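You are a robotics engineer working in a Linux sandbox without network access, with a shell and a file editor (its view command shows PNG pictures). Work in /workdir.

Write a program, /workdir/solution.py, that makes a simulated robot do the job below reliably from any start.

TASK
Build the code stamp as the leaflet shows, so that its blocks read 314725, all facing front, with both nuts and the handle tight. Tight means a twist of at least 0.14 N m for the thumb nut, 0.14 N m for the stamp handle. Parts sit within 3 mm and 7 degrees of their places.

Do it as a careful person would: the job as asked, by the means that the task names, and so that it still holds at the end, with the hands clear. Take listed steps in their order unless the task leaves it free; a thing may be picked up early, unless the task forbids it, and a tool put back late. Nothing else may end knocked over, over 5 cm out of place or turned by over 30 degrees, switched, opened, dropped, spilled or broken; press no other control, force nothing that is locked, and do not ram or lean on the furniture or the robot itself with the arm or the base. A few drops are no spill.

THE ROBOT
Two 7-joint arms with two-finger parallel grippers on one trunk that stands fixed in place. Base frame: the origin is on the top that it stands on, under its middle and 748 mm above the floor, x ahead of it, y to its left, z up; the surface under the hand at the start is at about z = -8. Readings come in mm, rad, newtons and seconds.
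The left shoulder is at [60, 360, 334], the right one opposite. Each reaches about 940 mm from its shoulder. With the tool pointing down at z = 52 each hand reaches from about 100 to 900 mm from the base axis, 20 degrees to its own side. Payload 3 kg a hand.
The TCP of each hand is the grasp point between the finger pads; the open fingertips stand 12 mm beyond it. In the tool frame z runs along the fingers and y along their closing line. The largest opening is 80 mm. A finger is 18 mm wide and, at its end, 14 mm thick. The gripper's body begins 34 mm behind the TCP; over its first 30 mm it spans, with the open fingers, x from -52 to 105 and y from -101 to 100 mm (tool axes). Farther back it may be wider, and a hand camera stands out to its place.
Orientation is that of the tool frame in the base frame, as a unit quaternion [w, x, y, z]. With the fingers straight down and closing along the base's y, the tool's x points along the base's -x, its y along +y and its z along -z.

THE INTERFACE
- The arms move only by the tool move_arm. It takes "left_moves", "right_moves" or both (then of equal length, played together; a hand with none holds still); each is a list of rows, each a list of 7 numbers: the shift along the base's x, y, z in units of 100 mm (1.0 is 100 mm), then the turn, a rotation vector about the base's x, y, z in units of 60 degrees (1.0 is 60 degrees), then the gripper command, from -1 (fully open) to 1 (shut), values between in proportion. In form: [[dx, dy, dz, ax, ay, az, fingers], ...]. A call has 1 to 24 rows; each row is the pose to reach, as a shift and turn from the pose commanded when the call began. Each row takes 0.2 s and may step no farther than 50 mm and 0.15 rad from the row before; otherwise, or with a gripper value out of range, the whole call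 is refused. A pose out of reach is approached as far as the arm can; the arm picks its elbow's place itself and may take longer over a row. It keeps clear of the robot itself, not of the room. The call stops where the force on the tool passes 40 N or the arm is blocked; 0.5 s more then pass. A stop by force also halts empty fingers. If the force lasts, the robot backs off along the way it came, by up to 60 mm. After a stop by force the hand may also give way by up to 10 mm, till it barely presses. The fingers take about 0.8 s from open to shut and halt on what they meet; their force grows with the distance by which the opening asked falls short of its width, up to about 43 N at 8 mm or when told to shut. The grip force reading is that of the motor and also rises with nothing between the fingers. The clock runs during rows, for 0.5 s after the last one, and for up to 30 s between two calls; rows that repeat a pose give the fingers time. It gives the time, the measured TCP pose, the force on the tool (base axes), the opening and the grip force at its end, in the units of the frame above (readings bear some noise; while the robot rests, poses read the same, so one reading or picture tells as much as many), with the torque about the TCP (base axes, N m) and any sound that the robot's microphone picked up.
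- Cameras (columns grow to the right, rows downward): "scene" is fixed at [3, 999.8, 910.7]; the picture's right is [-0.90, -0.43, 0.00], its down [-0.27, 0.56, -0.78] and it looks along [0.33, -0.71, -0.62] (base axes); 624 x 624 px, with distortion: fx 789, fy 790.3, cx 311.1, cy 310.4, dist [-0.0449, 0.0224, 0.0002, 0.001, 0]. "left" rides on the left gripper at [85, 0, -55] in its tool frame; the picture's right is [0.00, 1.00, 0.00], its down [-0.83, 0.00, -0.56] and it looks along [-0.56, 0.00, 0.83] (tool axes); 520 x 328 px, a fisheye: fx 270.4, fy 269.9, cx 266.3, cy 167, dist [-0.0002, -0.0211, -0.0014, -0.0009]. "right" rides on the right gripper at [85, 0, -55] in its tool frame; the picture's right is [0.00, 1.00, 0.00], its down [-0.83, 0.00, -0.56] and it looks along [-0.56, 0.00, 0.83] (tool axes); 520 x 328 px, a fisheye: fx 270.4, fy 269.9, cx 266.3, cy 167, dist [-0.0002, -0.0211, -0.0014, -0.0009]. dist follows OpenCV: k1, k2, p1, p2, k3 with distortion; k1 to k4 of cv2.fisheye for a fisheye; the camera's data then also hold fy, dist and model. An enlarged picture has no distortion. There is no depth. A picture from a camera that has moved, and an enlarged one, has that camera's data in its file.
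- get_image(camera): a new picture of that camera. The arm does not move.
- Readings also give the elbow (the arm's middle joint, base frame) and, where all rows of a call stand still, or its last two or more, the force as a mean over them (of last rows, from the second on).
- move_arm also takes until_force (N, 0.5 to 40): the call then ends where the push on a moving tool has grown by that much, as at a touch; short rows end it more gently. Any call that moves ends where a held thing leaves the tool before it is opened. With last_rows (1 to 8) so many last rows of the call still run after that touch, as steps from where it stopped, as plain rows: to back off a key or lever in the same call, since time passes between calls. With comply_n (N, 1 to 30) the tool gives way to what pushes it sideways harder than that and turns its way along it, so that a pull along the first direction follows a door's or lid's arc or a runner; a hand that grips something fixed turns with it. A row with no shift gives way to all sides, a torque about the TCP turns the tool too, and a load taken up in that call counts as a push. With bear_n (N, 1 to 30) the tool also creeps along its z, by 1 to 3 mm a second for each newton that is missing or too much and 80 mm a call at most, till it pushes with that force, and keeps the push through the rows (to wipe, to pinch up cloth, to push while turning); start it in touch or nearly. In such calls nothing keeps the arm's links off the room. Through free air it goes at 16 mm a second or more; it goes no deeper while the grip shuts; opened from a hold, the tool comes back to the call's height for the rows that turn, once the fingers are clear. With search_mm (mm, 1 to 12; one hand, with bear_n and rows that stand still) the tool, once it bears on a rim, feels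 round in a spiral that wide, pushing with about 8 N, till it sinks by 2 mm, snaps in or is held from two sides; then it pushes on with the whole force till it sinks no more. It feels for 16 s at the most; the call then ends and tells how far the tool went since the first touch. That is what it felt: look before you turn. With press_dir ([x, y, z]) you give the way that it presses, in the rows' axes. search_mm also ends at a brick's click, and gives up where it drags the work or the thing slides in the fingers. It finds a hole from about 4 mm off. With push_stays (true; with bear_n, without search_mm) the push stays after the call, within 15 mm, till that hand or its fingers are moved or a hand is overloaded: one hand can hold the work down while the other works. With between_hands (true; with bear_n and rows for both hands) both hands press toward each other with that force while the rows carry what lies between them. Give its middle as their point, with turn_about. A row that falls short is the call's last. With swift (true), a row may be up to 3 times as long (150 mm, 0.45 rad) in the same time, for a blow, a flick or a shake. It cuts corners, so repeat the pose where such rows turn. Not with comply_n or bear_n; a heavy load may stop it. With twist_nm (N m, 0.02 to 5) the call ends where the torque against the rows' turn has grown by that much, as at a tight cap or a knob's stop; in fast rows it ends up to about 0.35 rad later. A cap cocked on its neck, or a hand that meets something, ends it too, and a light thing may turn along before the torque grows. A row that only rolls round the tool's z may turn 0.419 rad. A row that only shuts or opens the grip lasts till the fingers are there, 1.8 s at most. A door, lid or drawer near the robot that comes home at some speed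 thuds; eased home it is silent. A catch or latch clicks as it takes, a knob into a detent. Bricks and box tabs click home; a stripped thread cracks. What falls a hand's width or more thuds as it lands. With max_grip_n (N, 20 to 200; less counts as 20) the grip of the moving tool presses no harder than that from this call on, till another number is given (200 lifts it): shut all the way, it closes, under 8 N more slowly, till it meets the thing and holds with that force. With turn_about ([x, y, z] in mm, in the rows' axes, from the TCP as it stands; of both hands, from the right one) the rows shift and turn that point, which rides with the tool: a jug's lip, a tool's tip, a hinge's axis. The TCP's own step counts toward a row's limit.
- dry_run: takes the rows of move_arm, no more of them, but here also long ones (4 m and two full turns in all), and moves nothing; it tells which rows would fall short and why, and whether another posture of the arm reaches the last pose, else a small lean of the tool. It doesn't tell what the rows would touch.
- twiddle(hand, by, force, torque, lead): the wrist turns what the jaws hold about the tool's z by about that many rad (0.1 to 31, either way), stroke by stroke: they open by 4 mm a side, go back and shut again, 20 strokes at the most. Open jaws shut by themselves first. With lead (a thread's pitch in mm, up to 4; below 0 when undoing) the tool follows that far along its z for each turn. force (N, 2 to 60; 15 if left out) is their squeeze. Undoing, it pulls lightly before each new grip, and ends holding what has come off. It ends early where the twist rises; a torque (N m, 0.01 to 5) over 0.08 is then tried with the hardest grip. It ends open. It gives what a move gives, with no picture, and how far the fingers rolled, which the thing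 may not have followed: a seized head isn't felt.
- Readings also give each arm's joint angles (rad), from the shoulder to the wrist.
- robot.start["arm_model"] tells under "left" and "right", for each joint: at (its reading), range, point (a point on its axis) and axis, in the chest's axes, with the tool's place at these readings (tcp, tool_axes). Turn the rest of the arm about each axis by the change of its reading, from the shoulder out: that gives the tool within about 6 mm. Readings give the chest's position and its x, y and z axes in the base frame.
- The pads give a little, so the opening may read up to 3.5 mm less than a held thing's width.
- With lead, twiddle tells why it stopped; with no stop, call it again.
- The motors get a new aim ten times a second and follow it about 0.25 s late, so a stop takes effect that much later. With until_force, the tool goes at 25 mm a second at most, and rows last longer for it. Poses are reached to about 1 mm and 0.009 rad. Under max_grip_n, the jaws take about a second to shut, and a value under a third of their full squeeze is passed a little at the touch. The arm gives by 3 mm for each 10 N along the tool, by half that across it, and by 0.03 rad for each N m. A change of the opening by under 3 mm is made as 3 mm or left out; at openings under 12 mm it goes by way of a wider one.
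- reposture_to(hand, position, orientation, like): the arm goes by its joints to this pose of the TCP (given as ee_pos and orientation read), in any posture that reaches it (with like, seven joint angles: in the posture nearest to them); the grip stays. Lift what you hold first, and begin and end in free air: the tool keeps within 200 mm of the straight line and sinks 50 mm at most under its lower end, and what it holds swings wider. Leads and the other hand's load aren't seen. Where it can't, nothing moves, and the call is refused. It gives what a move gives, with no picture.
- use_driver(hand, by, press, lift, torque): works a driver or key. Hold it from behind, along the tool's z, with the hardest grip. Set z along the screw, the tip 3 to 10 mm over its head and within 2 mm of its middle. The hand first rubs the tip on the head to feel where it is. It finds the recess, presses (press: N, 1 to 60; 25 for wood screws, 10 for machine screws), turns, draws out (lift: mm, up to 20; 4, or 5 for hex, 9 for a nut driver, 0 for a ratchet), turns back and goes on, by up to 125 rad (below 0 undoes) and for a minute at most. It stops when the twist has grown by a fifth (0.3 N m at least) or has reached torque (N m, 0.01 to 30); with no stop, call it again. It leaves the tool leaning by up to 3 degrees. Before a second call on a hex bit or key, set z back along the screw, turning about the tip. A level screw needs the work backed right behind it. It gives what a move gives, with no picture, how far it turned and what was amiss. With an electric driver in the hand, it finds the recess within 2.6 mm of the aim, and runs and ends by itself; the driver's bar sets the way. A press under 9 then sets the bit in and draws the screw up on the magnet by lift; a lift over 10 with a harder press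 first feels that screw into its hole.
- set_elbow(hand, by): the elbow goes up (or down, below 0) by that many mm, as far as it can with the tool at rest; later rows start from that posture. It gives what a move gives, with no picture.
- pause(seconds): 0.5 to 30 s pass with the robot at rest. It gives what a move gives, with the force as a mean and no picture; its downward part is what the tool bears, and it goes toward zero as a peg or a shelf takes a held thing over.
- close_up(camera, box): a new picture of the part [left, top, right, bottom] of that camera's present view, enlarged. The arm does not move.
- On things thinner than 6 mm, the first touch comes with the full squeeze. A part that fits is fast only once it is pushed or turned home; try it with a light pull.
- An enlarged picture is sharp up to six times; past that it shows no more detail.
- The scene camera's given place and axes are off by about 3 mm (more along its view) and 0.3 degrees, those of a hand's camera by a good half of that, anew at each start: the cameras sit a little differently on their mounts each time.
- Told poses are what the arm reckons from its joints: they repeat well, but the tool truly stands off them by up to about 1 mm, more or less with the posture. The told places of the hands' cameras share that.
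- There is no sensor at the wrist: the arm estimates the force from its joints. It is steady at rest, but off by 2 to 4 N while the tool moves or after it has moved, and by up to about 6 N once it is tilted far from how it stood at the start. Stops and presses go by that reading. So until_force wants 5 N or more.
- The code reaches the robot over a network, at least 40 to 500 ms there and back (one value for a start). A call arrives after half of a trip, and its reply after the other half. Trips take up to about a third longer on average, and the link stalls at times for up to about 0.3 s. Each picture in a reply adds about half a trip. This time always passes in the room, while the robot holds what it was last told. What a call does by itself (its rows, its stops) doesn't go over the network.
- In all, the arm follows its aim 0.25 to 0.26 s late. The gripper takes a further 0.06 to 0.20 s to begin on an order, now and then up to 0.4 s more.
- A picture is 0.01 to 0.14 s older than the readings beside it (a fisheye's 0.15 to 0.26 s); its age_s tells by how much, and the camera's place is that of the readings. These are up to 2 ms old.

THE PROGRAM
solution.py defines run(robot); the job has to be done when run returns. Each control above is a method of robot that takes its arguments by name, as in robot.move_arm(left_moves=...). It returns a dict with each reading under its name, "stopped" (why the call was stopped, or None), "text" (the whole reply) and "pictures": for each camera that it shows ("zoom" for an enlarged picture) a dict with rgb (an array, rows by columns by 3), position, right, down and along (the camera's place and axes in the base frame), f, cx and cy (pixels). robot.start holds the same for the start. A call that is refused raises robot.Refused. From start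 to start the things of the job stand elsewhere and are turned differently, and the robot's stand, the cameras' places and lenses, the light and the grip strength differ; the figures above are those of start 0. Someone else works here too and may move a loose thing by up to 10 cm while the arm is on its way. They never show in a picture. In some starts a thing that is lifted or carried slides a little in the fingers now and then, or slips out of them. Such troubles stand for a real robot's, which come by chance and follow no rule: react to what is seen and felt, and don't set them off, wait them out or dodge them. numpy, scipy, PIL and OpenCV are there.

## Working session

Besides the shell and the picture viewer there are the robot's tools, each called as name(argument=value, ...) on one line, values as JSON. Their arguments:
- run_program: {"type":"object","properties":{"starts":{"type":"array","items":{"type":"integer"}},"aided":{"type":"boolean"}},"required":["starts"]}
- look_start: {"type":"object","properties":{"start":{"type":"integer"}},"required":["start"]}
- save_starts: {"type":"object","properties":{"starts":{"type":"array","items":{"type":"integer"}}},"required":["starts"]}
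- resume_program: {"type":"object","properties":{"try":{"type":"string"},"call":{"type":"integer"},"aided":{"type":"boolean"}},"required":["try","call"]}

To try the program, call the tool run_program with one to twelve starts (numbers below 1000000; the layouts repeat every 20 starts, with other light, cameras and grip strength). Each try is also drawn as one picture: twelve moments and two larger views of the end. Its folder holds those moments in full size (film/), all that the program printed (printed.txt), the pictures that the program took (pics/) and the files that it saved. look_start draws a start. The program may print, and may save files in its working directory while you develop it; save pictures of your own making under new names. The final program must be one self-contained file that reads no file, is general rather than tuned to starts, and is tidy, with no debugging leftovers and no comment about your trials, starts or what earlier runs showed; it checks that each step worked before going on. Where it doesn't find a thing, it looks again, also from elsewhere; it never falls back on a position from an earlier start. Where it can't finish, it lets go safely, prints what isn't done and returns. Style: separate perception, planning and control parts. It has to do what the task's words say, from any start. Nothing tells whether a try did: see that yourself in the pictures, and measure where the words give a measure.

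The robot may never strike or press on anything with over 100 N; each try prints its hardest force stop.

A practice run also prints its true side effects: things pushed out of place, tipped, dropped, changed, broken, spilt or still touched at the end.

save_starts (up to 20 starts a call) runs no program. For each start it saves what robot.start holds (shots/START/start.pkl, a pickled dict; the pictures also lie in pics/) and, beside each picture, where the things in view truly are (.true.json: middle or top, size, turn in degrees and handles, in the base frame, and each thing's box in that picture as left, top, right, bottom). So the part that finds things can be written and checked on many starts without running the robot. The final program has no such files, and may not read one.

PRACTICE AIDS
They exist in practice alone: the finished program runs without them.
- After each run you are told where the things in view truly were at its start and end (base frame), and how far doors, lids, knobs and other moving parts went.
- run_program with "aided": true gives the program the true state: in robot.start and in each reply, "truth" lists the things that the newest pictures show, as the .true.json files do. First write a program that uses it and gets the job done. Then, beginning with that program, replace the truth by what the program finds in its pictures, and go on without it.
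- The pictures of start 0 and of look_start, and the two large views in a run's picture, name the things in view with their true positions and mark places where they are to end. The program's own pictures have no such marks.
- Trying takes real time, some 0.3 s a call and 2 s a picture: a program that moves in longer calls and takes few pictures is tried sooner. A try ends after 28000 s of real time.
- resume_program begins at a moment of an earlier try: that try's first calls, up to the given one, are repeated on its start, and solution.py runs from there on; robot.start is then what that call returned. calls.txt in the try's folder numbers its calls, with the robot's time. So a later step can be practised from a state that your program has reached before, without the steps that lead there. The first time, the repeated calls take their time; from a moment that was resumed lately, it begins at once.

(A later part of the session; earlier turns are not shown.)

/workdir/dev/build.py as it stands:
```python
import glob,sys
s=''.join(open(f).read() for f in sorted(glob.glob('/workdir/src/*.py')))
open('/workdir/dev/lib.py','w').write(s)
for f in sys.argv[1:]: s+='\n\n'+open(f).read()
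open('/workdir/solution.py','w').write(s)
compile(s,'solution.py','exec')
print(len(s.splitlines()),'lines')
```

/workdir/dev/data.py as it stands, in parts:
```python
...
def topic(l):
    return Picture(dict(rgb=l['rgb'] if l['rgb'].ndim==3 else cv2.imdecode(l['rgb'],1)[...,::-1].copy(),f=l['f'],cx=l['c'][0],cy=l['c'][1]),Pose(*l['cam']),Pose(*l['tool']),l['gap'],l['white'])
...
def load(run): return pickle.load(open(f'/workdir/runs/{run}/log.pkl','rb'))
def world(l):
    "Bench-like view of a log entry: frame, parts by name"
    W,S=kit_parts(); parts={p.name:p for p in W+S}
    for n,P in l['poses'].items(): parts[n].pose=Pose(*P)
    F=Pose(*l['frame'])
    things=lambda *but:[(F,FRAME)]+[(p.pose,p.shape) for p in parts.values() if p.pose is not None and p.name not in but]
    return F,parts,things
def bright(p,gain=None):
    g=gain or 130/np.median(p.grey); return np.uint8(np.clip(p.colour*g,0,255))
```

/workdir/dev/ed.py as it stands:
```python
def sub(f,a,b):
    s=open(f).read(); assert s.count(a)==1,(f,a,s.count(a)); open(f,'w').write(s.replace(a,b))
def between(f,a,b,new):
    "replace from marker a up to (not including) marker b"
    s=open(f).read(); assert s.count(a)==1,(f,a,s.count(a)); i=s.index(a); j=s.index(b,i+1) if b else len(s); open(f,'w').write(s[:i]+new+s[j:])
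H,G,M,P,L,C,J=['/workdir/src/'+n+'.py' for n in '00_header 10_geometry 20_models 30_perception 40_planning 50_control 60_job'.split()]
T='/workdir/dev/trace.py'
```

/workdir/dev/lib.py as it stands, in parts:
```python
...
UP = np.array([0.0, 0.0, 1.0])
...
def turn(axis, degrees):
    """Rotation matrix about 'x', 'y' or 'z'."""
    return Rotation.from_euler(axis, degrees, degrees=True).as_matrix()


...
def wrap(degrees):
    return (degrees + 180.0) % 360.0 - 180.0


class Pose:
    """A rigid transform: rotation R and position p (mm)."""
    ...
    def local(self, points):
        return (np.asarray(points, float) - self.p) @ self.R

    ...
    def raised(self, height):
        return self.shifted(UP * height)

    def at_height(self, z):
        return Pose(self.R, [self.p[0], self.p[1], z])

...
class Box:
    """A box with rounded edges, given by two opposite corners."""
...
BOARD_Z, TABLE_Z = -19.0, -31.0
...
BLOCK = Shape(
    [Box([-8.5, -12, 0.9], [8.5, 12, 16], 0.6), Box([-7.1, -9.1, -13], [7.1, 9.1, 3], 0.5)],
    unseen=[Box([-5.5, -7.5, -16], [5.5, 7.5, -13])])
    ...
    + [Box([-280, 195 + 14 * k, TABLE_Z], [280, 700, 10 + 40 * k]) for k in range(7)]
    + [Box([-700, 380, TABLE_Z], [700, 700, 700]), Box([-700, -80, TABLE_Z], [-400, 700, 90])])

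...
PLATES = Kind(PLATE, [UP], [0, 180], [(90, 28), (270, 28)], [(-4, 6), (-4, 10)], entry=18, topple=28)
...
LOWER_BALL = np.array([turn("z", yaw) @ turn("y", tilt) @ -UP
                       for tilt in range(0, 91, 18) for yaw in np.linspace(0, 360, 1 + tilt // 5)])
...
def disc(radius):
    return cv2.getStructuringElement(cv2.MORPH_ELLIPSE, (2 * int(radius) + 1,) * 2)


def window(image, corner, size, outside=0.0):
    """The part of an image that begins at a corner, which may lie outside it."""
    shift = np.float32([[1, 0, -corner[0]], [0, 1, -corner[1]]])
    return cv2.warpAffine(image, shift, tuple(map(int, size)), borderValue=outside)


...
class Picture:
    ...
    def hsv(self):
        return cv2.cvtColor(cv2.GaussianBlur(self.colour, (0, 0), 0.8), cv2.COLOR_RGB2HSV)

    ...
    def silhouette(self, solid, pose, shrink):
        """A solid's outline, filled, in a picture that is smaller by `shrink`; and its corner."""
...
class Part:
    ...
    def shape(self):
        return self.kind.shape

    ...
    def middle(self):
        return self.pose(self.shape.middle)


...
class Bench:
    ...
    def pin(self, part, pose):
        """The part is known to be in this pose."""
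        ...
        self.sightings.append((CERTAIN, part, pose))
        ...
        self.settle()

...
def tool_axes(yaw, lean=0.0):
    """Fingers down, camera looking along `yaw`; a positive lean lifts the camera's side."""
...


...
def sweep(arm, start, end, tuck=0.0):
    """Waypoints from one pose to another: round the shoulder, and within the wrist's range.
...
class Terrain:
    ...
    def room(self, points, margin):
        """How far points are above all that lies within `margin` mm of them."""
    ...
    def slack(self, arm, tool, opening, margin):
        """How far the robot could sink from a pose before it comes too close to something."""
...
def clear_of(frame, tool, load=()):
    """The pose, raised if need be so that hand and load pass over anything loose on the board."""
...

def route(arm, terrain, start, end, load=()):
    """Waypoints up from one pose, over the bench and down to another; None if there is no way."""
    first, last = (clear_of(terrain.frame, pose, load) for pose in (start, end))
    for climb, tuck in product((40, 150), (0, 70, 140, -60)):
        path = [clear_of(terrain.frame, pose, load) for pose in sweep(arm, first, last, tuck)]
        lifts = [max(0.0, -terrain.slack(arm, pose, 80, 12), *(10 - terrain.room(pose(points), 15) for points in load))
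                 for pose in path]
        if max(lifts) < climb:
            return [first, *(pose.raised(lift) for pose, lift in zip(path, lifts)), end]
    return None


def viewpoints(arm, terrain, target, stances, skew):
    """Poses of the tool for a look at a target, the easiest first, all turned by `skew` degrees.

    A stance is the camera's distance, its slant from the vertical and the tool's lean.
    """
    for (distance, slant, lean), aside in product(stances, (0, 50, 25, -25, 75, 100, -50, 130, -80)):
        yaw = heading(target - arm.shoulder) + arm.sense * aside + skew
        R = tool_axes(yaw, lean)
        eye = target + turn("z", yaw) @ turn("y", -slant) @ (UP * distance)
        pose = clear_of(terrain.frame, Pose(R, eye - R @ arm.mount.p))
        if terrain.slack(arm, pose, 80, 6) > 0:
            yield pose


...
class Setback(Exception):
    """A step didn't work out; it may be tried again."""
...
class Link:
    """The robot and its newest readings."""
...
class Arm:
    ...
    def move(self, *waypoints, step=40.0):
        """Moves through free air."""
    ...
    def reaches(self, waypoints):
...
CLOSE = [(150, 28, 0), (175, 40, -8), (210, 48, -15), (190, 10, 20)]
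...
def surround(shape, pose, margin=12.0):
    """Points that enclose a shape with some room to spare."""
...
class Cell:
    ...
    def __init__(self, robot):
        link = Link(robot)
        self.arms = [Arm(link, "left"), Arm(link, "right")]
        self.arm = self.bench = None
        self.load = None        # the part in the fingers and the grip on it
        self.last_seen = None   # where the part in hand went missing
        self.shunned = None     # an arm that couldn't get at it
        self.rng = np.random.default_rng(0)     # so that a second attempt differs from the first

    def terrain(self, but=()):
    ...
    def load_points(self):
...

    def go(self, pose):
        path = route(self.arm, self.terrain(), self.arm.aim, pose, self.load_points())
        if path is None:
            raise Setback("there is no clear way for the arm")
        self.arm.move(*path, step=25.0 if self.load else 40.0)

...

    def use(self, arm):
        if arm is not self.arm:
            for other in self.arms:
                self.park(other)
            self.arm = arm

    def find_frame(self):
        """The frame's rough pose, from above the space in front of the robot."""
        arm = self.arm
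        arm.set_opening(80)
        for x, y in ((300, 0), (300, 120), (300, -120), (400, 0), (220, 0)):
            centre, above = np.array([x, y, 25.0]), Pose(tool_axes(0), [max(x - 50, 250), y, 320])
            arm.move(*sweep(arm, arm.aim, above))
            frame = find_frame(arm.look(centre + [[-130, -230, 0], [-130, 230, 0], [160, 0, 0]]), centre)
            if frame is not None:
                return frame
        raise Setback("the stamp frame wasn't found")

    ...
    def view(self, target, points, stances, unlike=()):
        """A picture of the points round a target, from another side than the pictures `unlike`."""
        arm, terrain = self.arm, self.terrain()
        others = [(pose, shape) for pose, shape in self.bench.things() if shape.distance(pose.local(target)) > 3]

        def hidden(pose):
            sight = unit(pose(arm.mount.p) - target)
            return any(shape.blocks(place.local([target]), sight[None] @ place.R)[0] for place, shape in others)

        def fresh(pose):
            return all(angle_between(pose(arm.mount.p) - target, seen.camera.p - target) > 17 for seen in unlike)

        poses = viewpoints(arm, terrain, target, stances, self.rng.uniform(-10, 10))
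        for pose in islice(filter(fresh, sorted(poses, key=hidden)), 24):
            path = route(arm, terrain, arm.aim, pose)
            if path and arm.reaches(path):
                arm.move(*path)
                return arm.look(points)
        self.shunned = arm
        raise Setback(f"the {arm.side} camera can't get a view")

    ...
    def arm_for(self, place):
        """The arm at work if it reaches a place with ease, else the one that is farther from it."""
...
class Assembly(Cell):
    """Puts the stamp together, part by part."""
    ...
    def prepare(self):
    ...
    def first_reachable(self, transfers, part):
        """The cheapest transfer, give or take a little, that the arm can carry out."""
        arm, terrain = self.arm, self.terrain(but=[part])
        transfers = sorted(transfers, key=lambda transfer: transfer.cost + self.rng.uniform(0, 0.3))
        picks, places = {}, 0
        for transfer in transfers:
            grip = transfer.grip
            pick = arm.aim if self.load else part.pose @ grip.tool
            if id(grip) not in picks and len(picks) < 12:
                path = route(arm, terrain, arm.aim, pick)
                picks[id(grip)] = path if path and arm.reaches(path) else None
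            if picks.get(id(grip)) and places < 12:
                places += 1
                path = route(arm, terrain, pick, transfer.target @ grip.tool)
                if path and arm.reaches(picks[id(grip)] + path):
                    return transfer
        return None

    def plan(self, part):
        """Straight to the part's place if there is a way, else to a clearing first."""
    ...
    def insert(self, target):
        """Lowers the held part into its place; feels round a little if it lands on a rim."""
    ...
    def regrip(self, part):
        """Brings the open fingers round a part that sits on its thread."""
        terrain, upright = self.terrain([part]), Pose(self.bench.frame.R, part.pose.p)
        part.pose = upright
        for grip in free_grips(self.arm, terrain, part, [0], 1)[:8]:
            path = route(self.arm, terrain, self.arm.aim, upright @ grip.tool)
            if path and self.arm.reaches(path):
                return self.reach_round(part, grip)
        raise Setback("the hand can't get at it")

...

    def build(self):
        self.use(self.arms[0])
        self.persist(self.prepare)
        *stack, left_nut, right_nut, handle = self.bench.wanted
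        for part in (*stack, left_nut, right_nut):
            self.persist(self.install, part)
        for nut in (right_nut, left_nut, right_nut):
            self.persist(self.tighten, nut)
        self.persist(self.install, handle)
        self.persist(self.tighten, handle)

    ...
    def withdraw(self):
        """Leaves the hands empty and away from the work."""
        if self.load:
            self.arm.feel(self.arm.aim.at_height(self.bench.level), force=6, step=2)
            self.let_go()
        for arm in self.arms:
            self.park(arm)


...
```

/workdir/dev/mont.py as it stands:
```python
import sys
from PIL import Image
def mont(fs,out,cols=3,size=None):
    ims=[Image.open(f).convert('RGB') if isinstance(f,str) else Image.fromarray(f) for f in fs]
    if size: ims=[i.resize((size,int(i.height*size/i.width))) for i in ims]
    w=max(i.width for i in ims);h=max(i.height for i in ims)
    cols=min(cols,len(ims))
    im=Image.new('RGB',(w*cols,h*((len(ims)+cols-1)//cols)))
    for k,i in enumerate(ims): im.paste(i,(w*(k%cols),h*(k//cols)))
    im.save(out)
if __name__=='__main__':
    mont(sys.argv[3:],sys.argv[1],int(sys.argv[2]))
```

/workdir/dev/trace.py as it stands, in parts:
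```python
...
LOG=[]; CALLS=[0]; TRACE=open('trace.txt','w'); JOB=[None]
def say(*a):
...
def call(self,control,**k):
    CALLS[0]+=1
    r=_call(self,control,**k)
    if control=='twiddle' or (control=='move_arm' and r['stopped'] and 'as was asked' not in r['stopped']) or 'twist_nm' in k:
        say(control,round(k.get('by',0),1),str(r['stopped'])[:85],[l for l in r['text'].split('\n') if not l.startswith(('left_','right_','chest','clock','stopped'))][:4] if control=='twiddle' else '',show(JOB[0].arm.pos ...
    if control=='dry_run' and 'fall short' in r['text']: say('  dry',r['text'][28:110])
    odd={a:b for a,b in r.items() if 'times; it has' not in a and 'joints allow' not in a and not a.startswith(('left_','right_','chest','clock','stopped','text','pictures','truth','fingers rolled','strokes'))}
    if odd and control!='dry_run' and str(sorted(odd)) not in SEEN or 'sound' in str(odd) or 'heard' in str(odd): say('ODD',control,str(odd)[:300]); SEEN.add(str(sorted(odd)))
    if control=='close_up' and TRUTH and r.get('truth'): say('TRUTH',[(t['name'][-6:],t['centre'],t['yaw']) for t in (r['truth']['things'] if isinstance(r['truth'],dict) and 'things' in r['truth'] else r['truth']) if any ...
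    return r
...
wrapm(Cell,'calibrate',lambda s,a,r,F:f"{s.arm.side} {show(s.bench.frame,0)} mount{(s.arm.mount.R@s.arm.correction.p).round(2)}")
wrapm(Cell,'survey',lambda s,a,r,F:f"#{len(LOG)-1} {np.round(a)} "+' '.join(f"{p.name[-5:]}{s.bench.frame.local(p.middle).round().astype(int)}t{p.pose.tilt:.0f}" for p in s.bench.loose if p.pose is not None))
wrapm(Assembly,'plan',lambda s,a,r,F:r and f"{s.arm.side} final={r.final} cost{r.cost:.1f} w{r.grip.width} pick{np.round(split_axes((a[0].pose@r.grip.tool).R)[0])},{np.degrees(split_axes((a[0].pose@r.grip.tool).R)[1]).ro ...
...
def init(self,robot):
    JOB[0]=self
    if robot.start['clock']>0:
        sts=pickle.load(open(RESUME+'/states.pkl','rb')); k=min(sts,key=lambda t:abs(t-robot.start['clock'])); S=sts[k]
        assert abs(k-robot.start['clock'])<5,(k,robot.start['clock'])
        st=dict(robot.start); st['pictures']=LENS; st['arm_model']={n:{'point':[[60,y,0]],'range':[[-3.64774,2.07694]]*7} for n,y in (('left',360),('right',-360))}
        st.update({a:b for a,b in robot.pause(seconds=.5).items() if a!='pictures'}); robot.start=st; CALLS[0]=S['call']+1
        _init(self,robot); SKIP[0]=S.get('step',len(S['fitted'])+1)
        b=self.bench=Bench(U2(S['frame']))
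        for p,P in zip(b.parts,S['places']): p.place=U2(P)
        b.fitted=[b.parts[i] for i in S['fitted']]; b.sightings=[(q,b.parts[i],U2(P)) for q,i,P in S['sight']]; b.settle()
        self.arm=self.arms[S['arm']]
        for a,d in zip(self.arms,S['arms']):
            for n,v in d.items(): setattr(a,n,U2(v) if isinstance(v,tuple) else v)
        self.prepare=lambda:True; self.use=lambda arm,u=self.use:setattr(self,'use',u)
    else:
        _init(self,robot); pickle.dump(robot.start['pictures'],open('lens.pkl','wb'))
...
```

```bash
cd /workdir && sed -i 's/{np.round(a)}/{np.round(a[:2])}/' dev/trace.py && cat > dev/tr.sh <<'E'
#!/bin/bash
# usage: tr.sh run [from-pattern] : compact trace
sed -n "/${2:-.}/,/${3:-Traceback}/p" /workdir/runs/$1/trace.txt | grep '^\[' | sed 's/  */ /g; s/\[ /[/g; s/ \]/]/g; s/-0\.\([] ]\)/0\1/g; s/\.\([] ]\)/\1/g' | cut -c1-${W:-200}
E
chmod +x dev/tr.sh; W=330 dev/tr.sh 031_start25 | grep -v dry; echo;  W=330 dev/tr.sh 031_start28 | grep  "survey";  dev/tr.sh 031_start28 "== 5" | grep -v dry; echo; dev/tr.sh 031_start30 "== 5" | awk '!/dry/ || (n++%4==0)'
```

```text
[22|42s] feel short 5.6 [-0.2 0.1 5.6] F[-0.6 0 0.1] gap0.0 gf25.6 0.0s
[24|46s] calibrate left [331.1 9.8 30.8][0.1 0 -79.3] mount[-2.3 0.06 0.07] 1.4s
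[29|50s] survey #5 [240 0] ock 2[343 -38 -10]t90 plate[230 51 0]t1 b nut[220 -39 -13]t1 b nut[160 -39 -13]t1 andle[296 -39 16]t1 5.1s
[48|93s] feel short 4.5 [0.5 -0.1 4.4] F[-1 0.7 0] gap0.0 gf25.2 0.0s
[50|96s] calibrate right [330.5 10.2 31.2][0.1 -0.1 -79.2] mount[-0.51 0.55 0.47] 1.5s
[55|101s] survey #10 [0 0] ock 3[-149 19 -2]t2 ock 1[-261 -47 -10]t91 ock 4[-200 -48 -3]t3 ock 7[-150 -50 -3]t3 ock 2[343 -38 -11]t90 plate[231 51 -1]t1 b nut[221 -40 -14]t0 b nut[161 -39 -14]t2 andle[297 -39 15]t1 7.0s
[60|113s] survey #11 [-240 0] ock 3[-150 19 -2]t1 ock 4[-199 -51 -3]t3 ock 7[-150 -50 -3]t3 ock 2[-249 19 -2]t0 ock 5[-281 34 -3]t3 plate[231 51 -1]t1 b nut[221 -40 -14]t0 b nut[161 -39 -14]t2 andle[297 -39 15]t1 ock 0[-199 19 -3]t0 7.4s
[60|113s] ===== 1 install block 3
[68|128s] measure#13 block 3 [-150.2 19.7 -2.5][-0.1 0.1 -0.1] q0.72 1.8s
[70|128s] plan right final=True cost0.3 w24 pick101.0,[0 0 0] place101.0,[0 0 0] target[-50 0 -0.9][0 0 0] 0.3s
[74|135s] remeasure#14 [-150.2 19.7 -2.4][0 0.5 -0.1] d[0 0 0.2] q0.91 0.1s
[80|146s] measure_seat #15 [0 -0.1 0][0 0 -0.1] 0.3s
[83|149s] measure_held#16 d[-0.3 0 -0.2][0.5 -0.7 0] q0.90 gap23.4 0.5s
[85|156s] feel short 1.9 [-0.4 0.3 1.9] F[0 0.2 -0.5] gap23.4 gf33.2 0.0s
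[89|161s] remeasure#17 [-50.1 0.1 -0.6][0 1 -0.2] d[0.4 -0.2 0.4] q0.96 0.1s
[89|161s] ===== 2 install block 1
[94|166s] Traceback (most recent call last):

[29|52s] survey #5 [240 0] plate[229 50 0]t1 b nut[219 -40 -12]t1 b nut[160 -40 -13]t1 andle[296 -40 16]t1 6.5s
[55|106s] survey #10 [0 0] ock 3[-152 20 -3]t4 ock 1[-263 24 -11]t90 ock 7[-157 -48 -3]t179 plate[229 51 -1]t1 b nut[161 -39 -13]t8 b nut[220 -39 -12]t1 andle[296 -39 15]t1 5.8s
[60|117s] survey #11 [-240 0] ock 3[-150 19 -2]t2 ock 1[-250 20 -3]t2 ock 4[-200 -49 -3]t3 ock 7[-150 -51 -3]t3 ock 2[-301 -49 -4]t3 plate[229 51 -1]t1 b nut[161 -39 -13]t8 b nut[220 -39 -12]t1 andle[296 -39 15]t1 ock 6[-250 -50 -2]t3 ock 0[-199 19 -3]t0 7.7s
[176|300s] ===== 5 install block 2
[184|309s] measure#37 block 2 [-300 -50.1 -1.9][0 0.1 0] q0.57 3.5s
[186|309s] plan right final=False cost5.6 w24 pick-90.0,[0 40 0] place180.0,[0 40 0] target[-120 110 -2.7][-0.1 0 -89.6] 0.5s
[190|320s] remeasure#38 [-300.4 -50.5 -2.9][0.1 3.7 0.1] d[-0.3 0.3 -1] q0.65 0.1s
[196|333s] measure_held#39 d[0.4 -0.5 -0.7][0.1 -0.4 -0.1] q0.76 gap23.5 0.4s
[198|338s] feel short 1.3 [-0.3 -0.1 1.2] F[1.7 0 4.1] gap23.5 gf20.2 0.0s
[208|352s] measure#41 block 2 [-120.4 110.3 -2.4][-0.1 0.1 -89.7] q0.84 1.2s
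[210|352s] plan right final=True cost1.3 w24 pick-0.0,[0 0 0] place90.0,[0 0 0] target[30 0 -0.9][0 0 0] 0.3s
[214|360s] remeasure#42 [-120.2 110.8 -2.5][-0.1 1.2 -89.7] d[0.5 -0.2 -0.1] q0.93 0.1s
[220|373s] measure_seat #43 [0 0.3 -0.1][0 0 0] 0.4s
[223|376s] measure_held#44 d[-0.7 0.3 -0.1][-0.3 -0.2 -0.2] q0.83 gap23.5 0.7s
[225|384s] feel short 2.2 [0.5 0 2.1] F[0 0.1 -0.6] gap23.5 gf19.8 0.0s
[229|388s] remeasure#45 [30.3 0.2 -0.7][0.1 1.2 0.2] d[-0.3 -0.4 0.1] q0.96 0.1s
[229|388s] ===== 6 install block 5
[236|404s] Traceback (most recent call last):

[177|283s] ===== 5 install block 2
[178|283s] dry row 6, 7 (row 6: the arm would meet the other arm; short by 23.0 mm and 0.052 rad
[182|283s] dry row 6, 7 (row 6: the arm would meet the other arm; short by 22.0 mm and 0.14 rad;
[190|288s] dry row 3, 4 (row 3: the arm would meet the other arm; short by 17.0 mm and 0.436 rad
[197|293s] measure#37 block 2 [-300.4 -49.5 -2.3][0.1 0.1 -0.4] q0.45 3.9s
[197|293s] SETBACK the right hand finds no way to move it
[200|307s] dry row 6, 7, 8 (row 6: the arm would meet the robot's body; short by 45.0 mm and 0.0 
[204|307s] dry row 6, 7, 8 (row 6: the arm would meet the robot's body; short by 46.0 mm and 0.10
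[212|314s] dry row 2, 3, 4, 5, 6 (row 2: the arm would meet the robot's body; short by 15.0 mm an
[216|314s] dry row 2, 3, 4, 5, 6, 7, 8, 9, 10 (row 2: the arm would meet the robot's body; short 
[220|314s] dry row 2, 3, 4, 5, 6, 7, 8 (row 2: the arm would meet the robot's body; short by 5.0 
[222|314s] SETBACK the left camera can't get a view
[233|336s] measure#40 block 2 [-300.5 -49.8 -2.2][0.1 0.1 0.1] q0.66 1.4s
[233|336s] SETBACK the right hand finds no way to move it
[237|348s] dry row 6, 7, 8 (row 6: the arm would meet the robot's body; short by 56.0 mm and 0.12
[241|348s] dry row 6, 7, 8 (row 6: joint 2, 4 at its end (1 is at the shoulder); short by 10.0 mm
[249|356s] dry row 2, 3, 4, 5, 6 (row 2: joint 2, 4 at its end (1 is at the shoulder); short by 8
[253|356s] dry row 2, 3, 4, 5, 6, 7 (row 2: joint 2, 4 at its end (1 is at the shoulder); short b
[257|356s] dry row 2, 3, 4, 5 (row 2: joint 2, 4 at its end (1 is at the shoulder); short by 18.0
[258|356s] SETBACK the left camera can't get a view
[263|364s] dry row 16, 17 (row 16: the arm would meet the other arm; short by 22.0 mm and 0.0 ra
[272|374s] dry row 3, 4, 5, 6 (row 3: the arm would meet the other arm; short by 21.0 mm and 0.4
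[277|379s] measure#43 block 2 [-300.5 -49.8 -2.3][0.1 0.1 -0.1] q0.48 3.6s
[277|379s] SETBACK the right hand finds no way to move it
[278|385s] ODD move_arm {'right hand out of reach, approached as far as the arm can': 'row 3 (row 3: the arm would meet the other arm; short by 40.0 mm and 0.0 rad)'}
[278|385s] SETBACK the right arm was stopped: fell short
[279|386s] SETBACK the right arm was stopped: fell short
[280|387s] SETBACK the right arm was stopped: fell short
[281|388s] SETBACK the right arm was stopped: fell short
```

View /workdir/runs/031_start30/film.png

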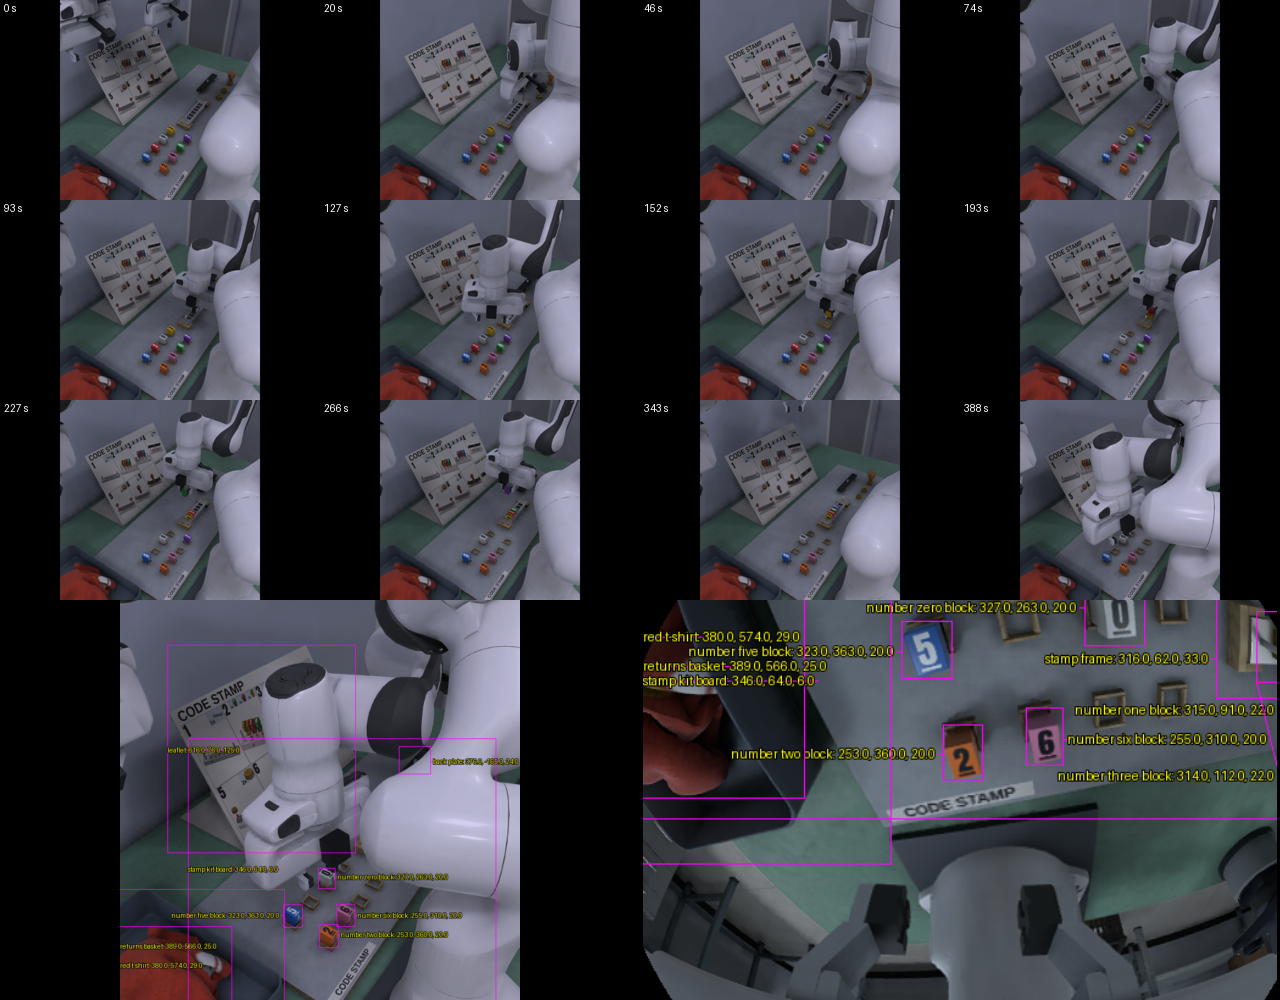

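```bash
cd /workdir && cat > /tmp/a.py <<'E'
import sys,json,glob; sys.path.insert(0,'/workdir/dev')
from data import *
NOM={'3':(-150,20),'1':(-250,20),'4':(-200,-50),'7':(-150,-50),'2':(-300,-50),'5':(-300,20),'6':(-250,-50),'0':(-200,20)}
ims=[]
for r in ('031_start21','031_start25','031_start28','031_start30'):
    L=load(r); l=L[11]; p=topic(l); F,parts,things=world(l); out=[]
    for d,(u,v) in NOM.items():
        if r.endswith('25') and d=='5': u,v=-281,34
        m,c=p.silhouette(BLOCK.solids[0],F@Pose(p=[u,v,-3]),1); m=cv2.erode(window(m,-c,p.size),disc(2))>0
        h=p.hsv[m]; h=h[h[:,1]>=np.median(h[:,1])]; out.append(f"{d}:{np.median(wrap(h[:,0]-100))+100:.0f}/{np.median(h[:,1]):.2f}")
    print(r,l['white'].round(2),' '.join(out)); ims.append(bright(p))
mont(ims,'/tmp/m.png',2)
for s in range(20):
    T={}
    for f in glob.glob(f'shots/{s}/pics/*.true.json'):
        for t in json.load(open(f))['things']: T[t['name']]=t
    b=T['stamp kit board']; F=Pose(turn('z',b['yaw']),b['centre'])@Pose(p=[0,-30,0]); F.p[2]=b['foot_top_z'][0]+31
    print(s,F.p.round(),b['yaw'],[(n[:9],F.local(t['centre']).round()[:2].astype(int).tolist(),t.get('size'),t['foot_top_z'][1]-F.p[2]) for n,t in T.items() if not any(w in n for w in('block','nut','stamp','plate','leaflet'))] if s<3 or len(T)!=len(T0) else ''); T0=T
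E
python3 /tmp/a.py
```

```text
031_start21 [0.99 1.02 0.99] 3:46/0.75 1:4/0.72 4:129/0.51 7:276/0.56 2:23/0.86 5:222/0.62 6:-14/0.42 0:36/0.08
031_start25 [0.96 0.99 1.05] 3:48/0.65 1:9/0.73 4:138/0.47 7:278/0.47 2:28/0.85 5:227/0.55 6:-10/0.39 0:26/0.07
031_start28 [0.9  1.01 1.09] 3:42/0.65 1:-3/0.64 4:125/0.45 7:272/0.52 2:21/0.75 5:220/0.59 6:-21/0.40 0:16/0.07
031_start30 [1.03 0.95 1.03] 3:44/0.73 1:-2/0.72 4:125/0.55 7:272/0.56 2:20/0.84 5:218/0.67 6:-19/0.44 0:40/0.08Traceback (most recent call last):
  File "/tmp/a.py", line 17, in <module>
    b=T['stamp kit board']; F=Pose(turn('z',b['yaw']),b['centre'])@Pose(p=[0,-30,0]); F.p[2]=b['foot_top_z'][0]+31
      ~^^^^^^^^^^^^^^^^^^^
KeyError: 'stamp kit board'
```

View /tmp/m.png

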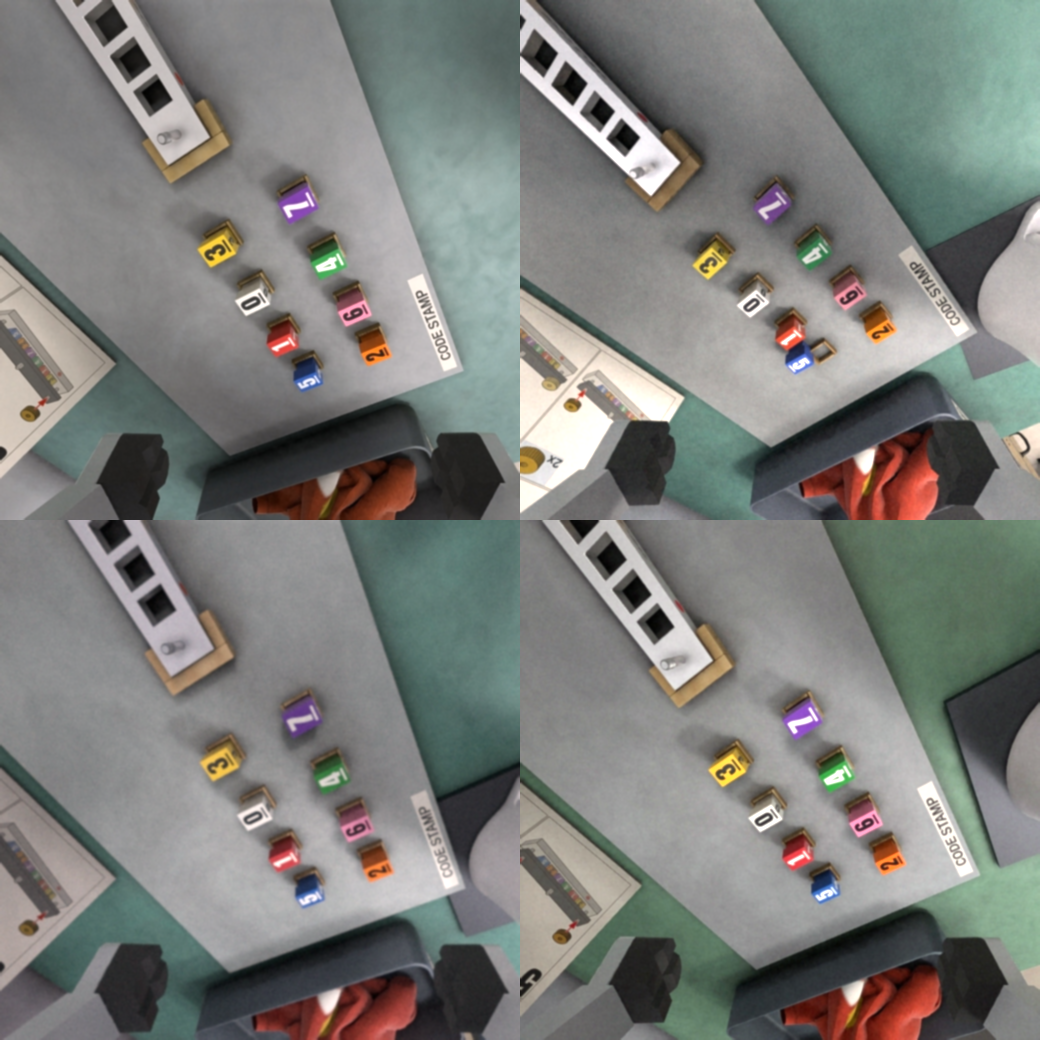

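```bash
cd /workdir && cat > dev/layouts.py <<'E'
import sys,json,glob; sys.path.insert(0,'/workdir/dev')
from data import *
NAMES=dict(zip('zero one two three four five six seven'.split(),'01234567'))
NOM={'3':(-150,20),'1':(-250,20),'4':(-200,-50),'7':(-150,-50),'2':(-300,-50),'5':(-300,20),'6':(-250,-50),'0':(-200,20)}
def layout(s):
    T={}
    for f in glob.glob(f'/workdir/shots/{s}/pics/*.true.json'):
        for t in json.load(open(f))['things']: T[t['name']+(str(t['centre']) if 'nut' in t['name'] else '')]=t
    b=T['back plate']; F=Pose(turn('z',b['yaw']),b['centre'])@Pose(p=[-230,-50,0]); F.p[2]=b['foot_top_z'][0]+9
    return F,T
E
cat > /tmp/a.py <<'E'
import sys; sys.path.insert(0,'/workdir/dev')
from layouts import *
for s in range(20):
    F,T=layout(s)
    print(s,F.p.round(),round(F.yaw),'blk2',F([-300,-50,0])[:2].round(),'hnd',np.round(T['stamp handle']['centre'][:2]),[(n[:5],F.local(t['centre']).round()[:2].astype(int).tolist(),*([t.get('size'),t['foot_top_z'][1]-F.p[2]] if s<2 and 'foot_top_z' in t else [])) for n,t in T.items() if not any(w in n for w in('block','nut','stamp','plate','leaflet','shirt'))])
print({k:v for k,v in layout(1)[1]['red t-shirt'].items()})
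st=pickle.load(open('shots/0/start.pkl','rb')); print(st['arm_model']['left'])
E
python3 /tmp/a.py; grep -h "2 *$" /dev/null; sed -n 1,3p runs/031_start30/calls.txt | cut -c1-300
```

```text
0 [323.  71.  23.] -101 blk2 [331. 375.] hnd [ 227. -209.] [('retur', [-500, 102], [180.0, 300.0, 65.0], np.float64(34.0))]
1 [339.  -7.  31.] -99 blk2 [336. 297.] hnd [ 301. -305.] [('retur', [-499, 102], [180.0, 300.0, 65.0], np.float64(34.0))]
2 [303. -70.  21.] -92 blk2 [264. 231.] hnd [ 252. -363.] [('retur', [-500, 101])]
3 [324.  68.  22.] -101 blk2 [332. 372.] hnd [ 246. -222.] [('retur', [-499, 97])]
4 [273. -69.  28.] -85 blk2 [197. 225.] hnd [ 258. -366.] []
5 [330.   9.  30.] -79 blk2 [224. 294.] hnd [ 346. -287.] []
6 [295. -18.  27.] -90 blk2 [245. 282.] hnd [ 275. -330.] [('retur', [-500, 93])]
7 [259.  93.  27.] -98 blk2 [252. 397.] hnd [ 179. -194.] [('retur', [-500, 97])]
8 [256. -20.  23.] -90 blk2 [206. 280.] hnd [ 216. -314.] [('retur', [-500, 100])]
9 [262.  97.  23.] -103 blk2 [281. 401.] hnd [ 157. -180.] [('retur', [-500, 100])]
10 [314.  62.  23.] -87 blk2 [248. 359.] hnd [ 289. -234.] [('retur', [-499, 101])]
11 [325. -67.  30.] -93 blk2 [291. 236.] hnd [ 269. -359.] [('retur', [-500, 97])]
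12 [283. -89.  29.] -85 blk2 [207. 205.] hnd [ 270. -388.] []
13 [307.  63.  21.] -98 blk2 [300. 367.] hnd [ 227. -224.] [('retur', [-500, 89])]
14 [314. -38.  27.] -84 blk2 [233. 255.] hnd [ 306. -337.] [('retur', [-500, 90])]
15 [320.  79.  26.] -101 blk2 [328. 383.] hnd [ 281. -205.] [('retur', [-500, 93])]
16 [323. -15.  24.] -101 blk2 [331. 289.] hnd [ 227. -297.] [('retur', [-501, 89])]
17 [313.   5.  30.] -83 blk2 [227. 297.] hnd [ 310. -292.] [('retur', [-501, 96])]
18 [267.  96.  22.] -104 blk2 [291. 399.] hnd [ 157. -181.] [('retur', [-500, 93])]
1 2.8 s move_arm
2 8.1 s move_arm
3 9.1 s move_armTraceback (most recent call last):
  File "/tmp/a.py", line 5, in <module>
    print(s,F.p.round(),round(F.yaw),'blk2',F([-300,-50,0])[:2].round(),'hnd',np.round(T['stamp handle']['centre'][:2]),[(n[:5],F.local(t['centre']).round()[:2].astype(int).tolist(),*([t.get('size'),t['foot_top_z'][1]-F.p[2]] if s<2 and 'foot_top_z' in t else [])) for n,t in T.items() if not any(w in n for w in('block','nut','stamp','plate','leaflet','shirt'))])
                                                                                       ~^^^^^^^^^^^^^^^^
KeyError: 'stamp handle'
```

```bash
cd /workdir && PYTHONPATH=dev python3 - <<'E'
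from ed import *
sub(M,"Box([-700, -80, TABLE_Z], [-400, 700, 90])])","Box([-700, -70, TABLE_Z], [-405, 700, 36]),\n       Box([-700, -50, TABLE_Z], [-435, 700, 60])])")
between(L,"def route(","def viewpoints(",'''def routes(arm, terrain, start, end, load=()):
    """Lists of waypoints up from one pose, over the bench and down to another; the plainest first."""
    first, last = (clear_of(terrain.frame, pose, load) for pose in (start, end))
    steep = []
    for tuck in (0, -60, 70, 140):
        path = [clear_of(terrain.frame, pose, load) for pose in sweep(arm, first, last, tuck)]
        lifts = [max(0.0, -terrain.slack(arm, pose, 80, 12), *(10 - terrain.room(pose(points), 15) for points in load))
                 for pose in path]
        if max(lifts) < 150:
            steep.append([first, *(pose.raised(lift) for pose, lift in zip(path, lifts)), end])
        if max(lifts) < 40:
            yield steep.pop()
    yield from steep


''')
between(J,"    def go(self, pose):","    def use(",'''    def way(self, pose, terrain, after=(), tries=1):
        """Waypoints to a pose, following on those given, that the arm can take; or None."""
        arm = self.arm
        paths = routes(arm, terrain, after[-1] if after else arm.aim, pose, self.load_points())
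        return next((path for path in islice(paths, tries) if arm.reaches([*after, *path])), None)

    def go(self, pose):
        path = self.way(pose, self.terrain(), tries=4)
        if path is None:
            raise Setback("there is no clear way for the arm")
        self.arm.move(*path, step=25.0 if self.load else 40.0)

    def park(self):
        """Takes the arm at work out of the other's way, with its shoulder square to the bench."""
        arm = self.arm
        rest = Pose(tool_axes(0), [580, -440 * arm.sense, 450])
        if self.bench:
            self.go(rest)
        else:
            high = arm.aim.at_height(rest.p[2])
            arm.move(high, *sweep(arm, high, rest))

''')
sub(J,'''            for other in self.arms:
                self.park(other)
''','''            self.park()
''')
sub(J,"self.arm = self.bench = None","self.arm, self.bench = self.arms[1], None")
sub(J,'''            path = route(arm, terrain, arm.aim, pose)
            if path and arm.reaches(path):
''','''            if path := self.way(pose, terrain):
''')
sub(J,'''                path = route(arm, terrain, arm.aim, pick)
                picks[id(grip)] = path if path and arm.reaches(path) else None
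''','''                picks[id(grip)] = self.way(pick, terrain, tries=2)
''')
sub(J,'''                path = route(arm, terrain, pick, transfer.target @ grip.tool)
                if path and arm.reaches(picks[id(grip)] + path):
''','''                if self.way(transfer.target @ grip.tool, terrain, picks[id(grip)], tries=2):
''')
sub(J,'''            path = route(self.arm, terrain, self.arm.aim, upright @ grip.tool)
            if path and self.arm.reaches(path):
''','''            if self.way(upright @ grip.tool, terrain):
''')
sub(J,'''        for arm in self.arms:
            self.park(arm)
''','''        self.park()
''')
sub(J,'''    def build(self):
        self.use(self.arms[0])
''','''    def build(self):
''')
sub(T,"; self.use=lambda arm,u=self.use:setattr(self,'use',u)","")
sub(T,"say('  dry',r['text'][28:110])","say('  dry',r['text'][28:140].split(';')[0].split('(')[-1])")
E
cat > /tmp/o.py <<'E'
NAMES=dict(zip('zero one two three four five six seven'.split(),'01234567'))
TR={}
_c2=Link.call
def c2(self,control,**k):
    r=_c2(self,control,**k)
    if control=='close_up':
        for t in r.get('truth',[]): TR[t['name']+(str(t['centre']) if 'nut' in t['name'] else '')]=t
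    return r
Link.call=c2
def build(self):
    self.prepare(); b=self.bench; LOG[0]['truth']=dict(TR)
    nuts=sorted([t for n,t in TR.items() if 'nut' in n],key=lambda t:-t['centre'][1])
    for p in b.parts:
        t=nuts.pop(0) if 'nut' in p.name else next(t for n,t in TR.items() if p.name in n or n.startswith('number') and NAMES[n.split()[1]]==p.name[-1])
        if t['tilt']<5: b.pin(p,Pose(turn('z',t['yaw']),t['centre']).raised(-p.shape.middle[2]))
    for part in b.wanted:
        say('=====',part.name); self.shunned=None
        try:
            self.use(self.arm_for(part.middle)); near=part.middle
            points = np.vstack([surround(part.shape, part.pose, 22), near + 34 * LOWER_BALL, near + 28 * UP])
            stances = [(distance + 40 * (part.kind is PLATES), *angles) for distance, *angles in CLOSE]
            pics=[self.view(near, points, stances)]; self.view(near, points, stances, pics)
            self.plan(part)
        except Setback as e: say('SETBACK',e)
Assembly.build=build
Assembly.undone=lambda s:[]
E
python3 dev/build.py dev/trace.py /tmp/o.py; python3 -m pyflakes dev/lib.py 2>&1 | head; grep -n "route(" dev/lib.py; python3 - <<'E'
import pickle
for s in range(0,20,2):
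    st=pickle.load(open(f'/workdir/shots/{s}/start.pkl','rb')); print(s,st['left_ee_pos'],st['right_ee_pos'])
E
```

```text
2035 lines
python3.13: No module named pyflakes
0 [484.7, 466.0, 272.9] [637.5, -10.2, 353.6]
2 [558.5, 214.3, 249.7] [629.7, -293.9, 342.7]
4 [568.6, 169.9, 308.7] [579.6, -347.8, 332.6]
6 [493.1, 264.9, 256.1] [558.1, -211.1, 358.6]
8 [489.9, 262.4, 343.9] [556.3, -194.6, 256.4]
10 [470.6, 479.6, 336.3] [583.2, -51.4, 307.2]
12 [535.7, 143.1, 290.4] [578.3, -327.4, 329.4]
14 [543.8, 286.5, 339.4] [544.6, -269.5, 285.4]
16 [553.1, 320.4, 272.9] [639.7, -262.9, 357.2]
18 [468.6, 447.1, 312.6] [485.0, -23.7, 252.1]
```

```bash
cd /workdir && PYTHONPATH=dev python3 - <<'E'
from ed import *
between(J,"    def go(self, pose):","    def use(",'''    def go(self, pose):
        """Moves to a pose: over the bench once that is known, and high up before."""
        arm = self.arm
        if self.bench:
            path = self.way(pose, self.terrain(), tries=4)
        else:
            high = arm.aim.at_height(max(arm.aim.p[2], pose.p[2]))
            path = [high, *sweep(arm, high, pose)]
        if path is None:
            raise Setback("there is no clear way for the arm")
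        arm.move(*path, step=25.0 if self.load else 40.0)

    def park(self):
        """Takes the arm at work out of the other's way, with its shoulder square to the bench."""
        self.go(Pose(tool_axes(0), [580, -440 * self.arm.sense, 450]))

''')
sub(J,"            arm.move(*sweep(arm, arm.aim, above))\n","            self.go(above)\n")
E
python3 dev/build.py dev/trace.py /tmp/o.py
```

```text
2035 lines
```

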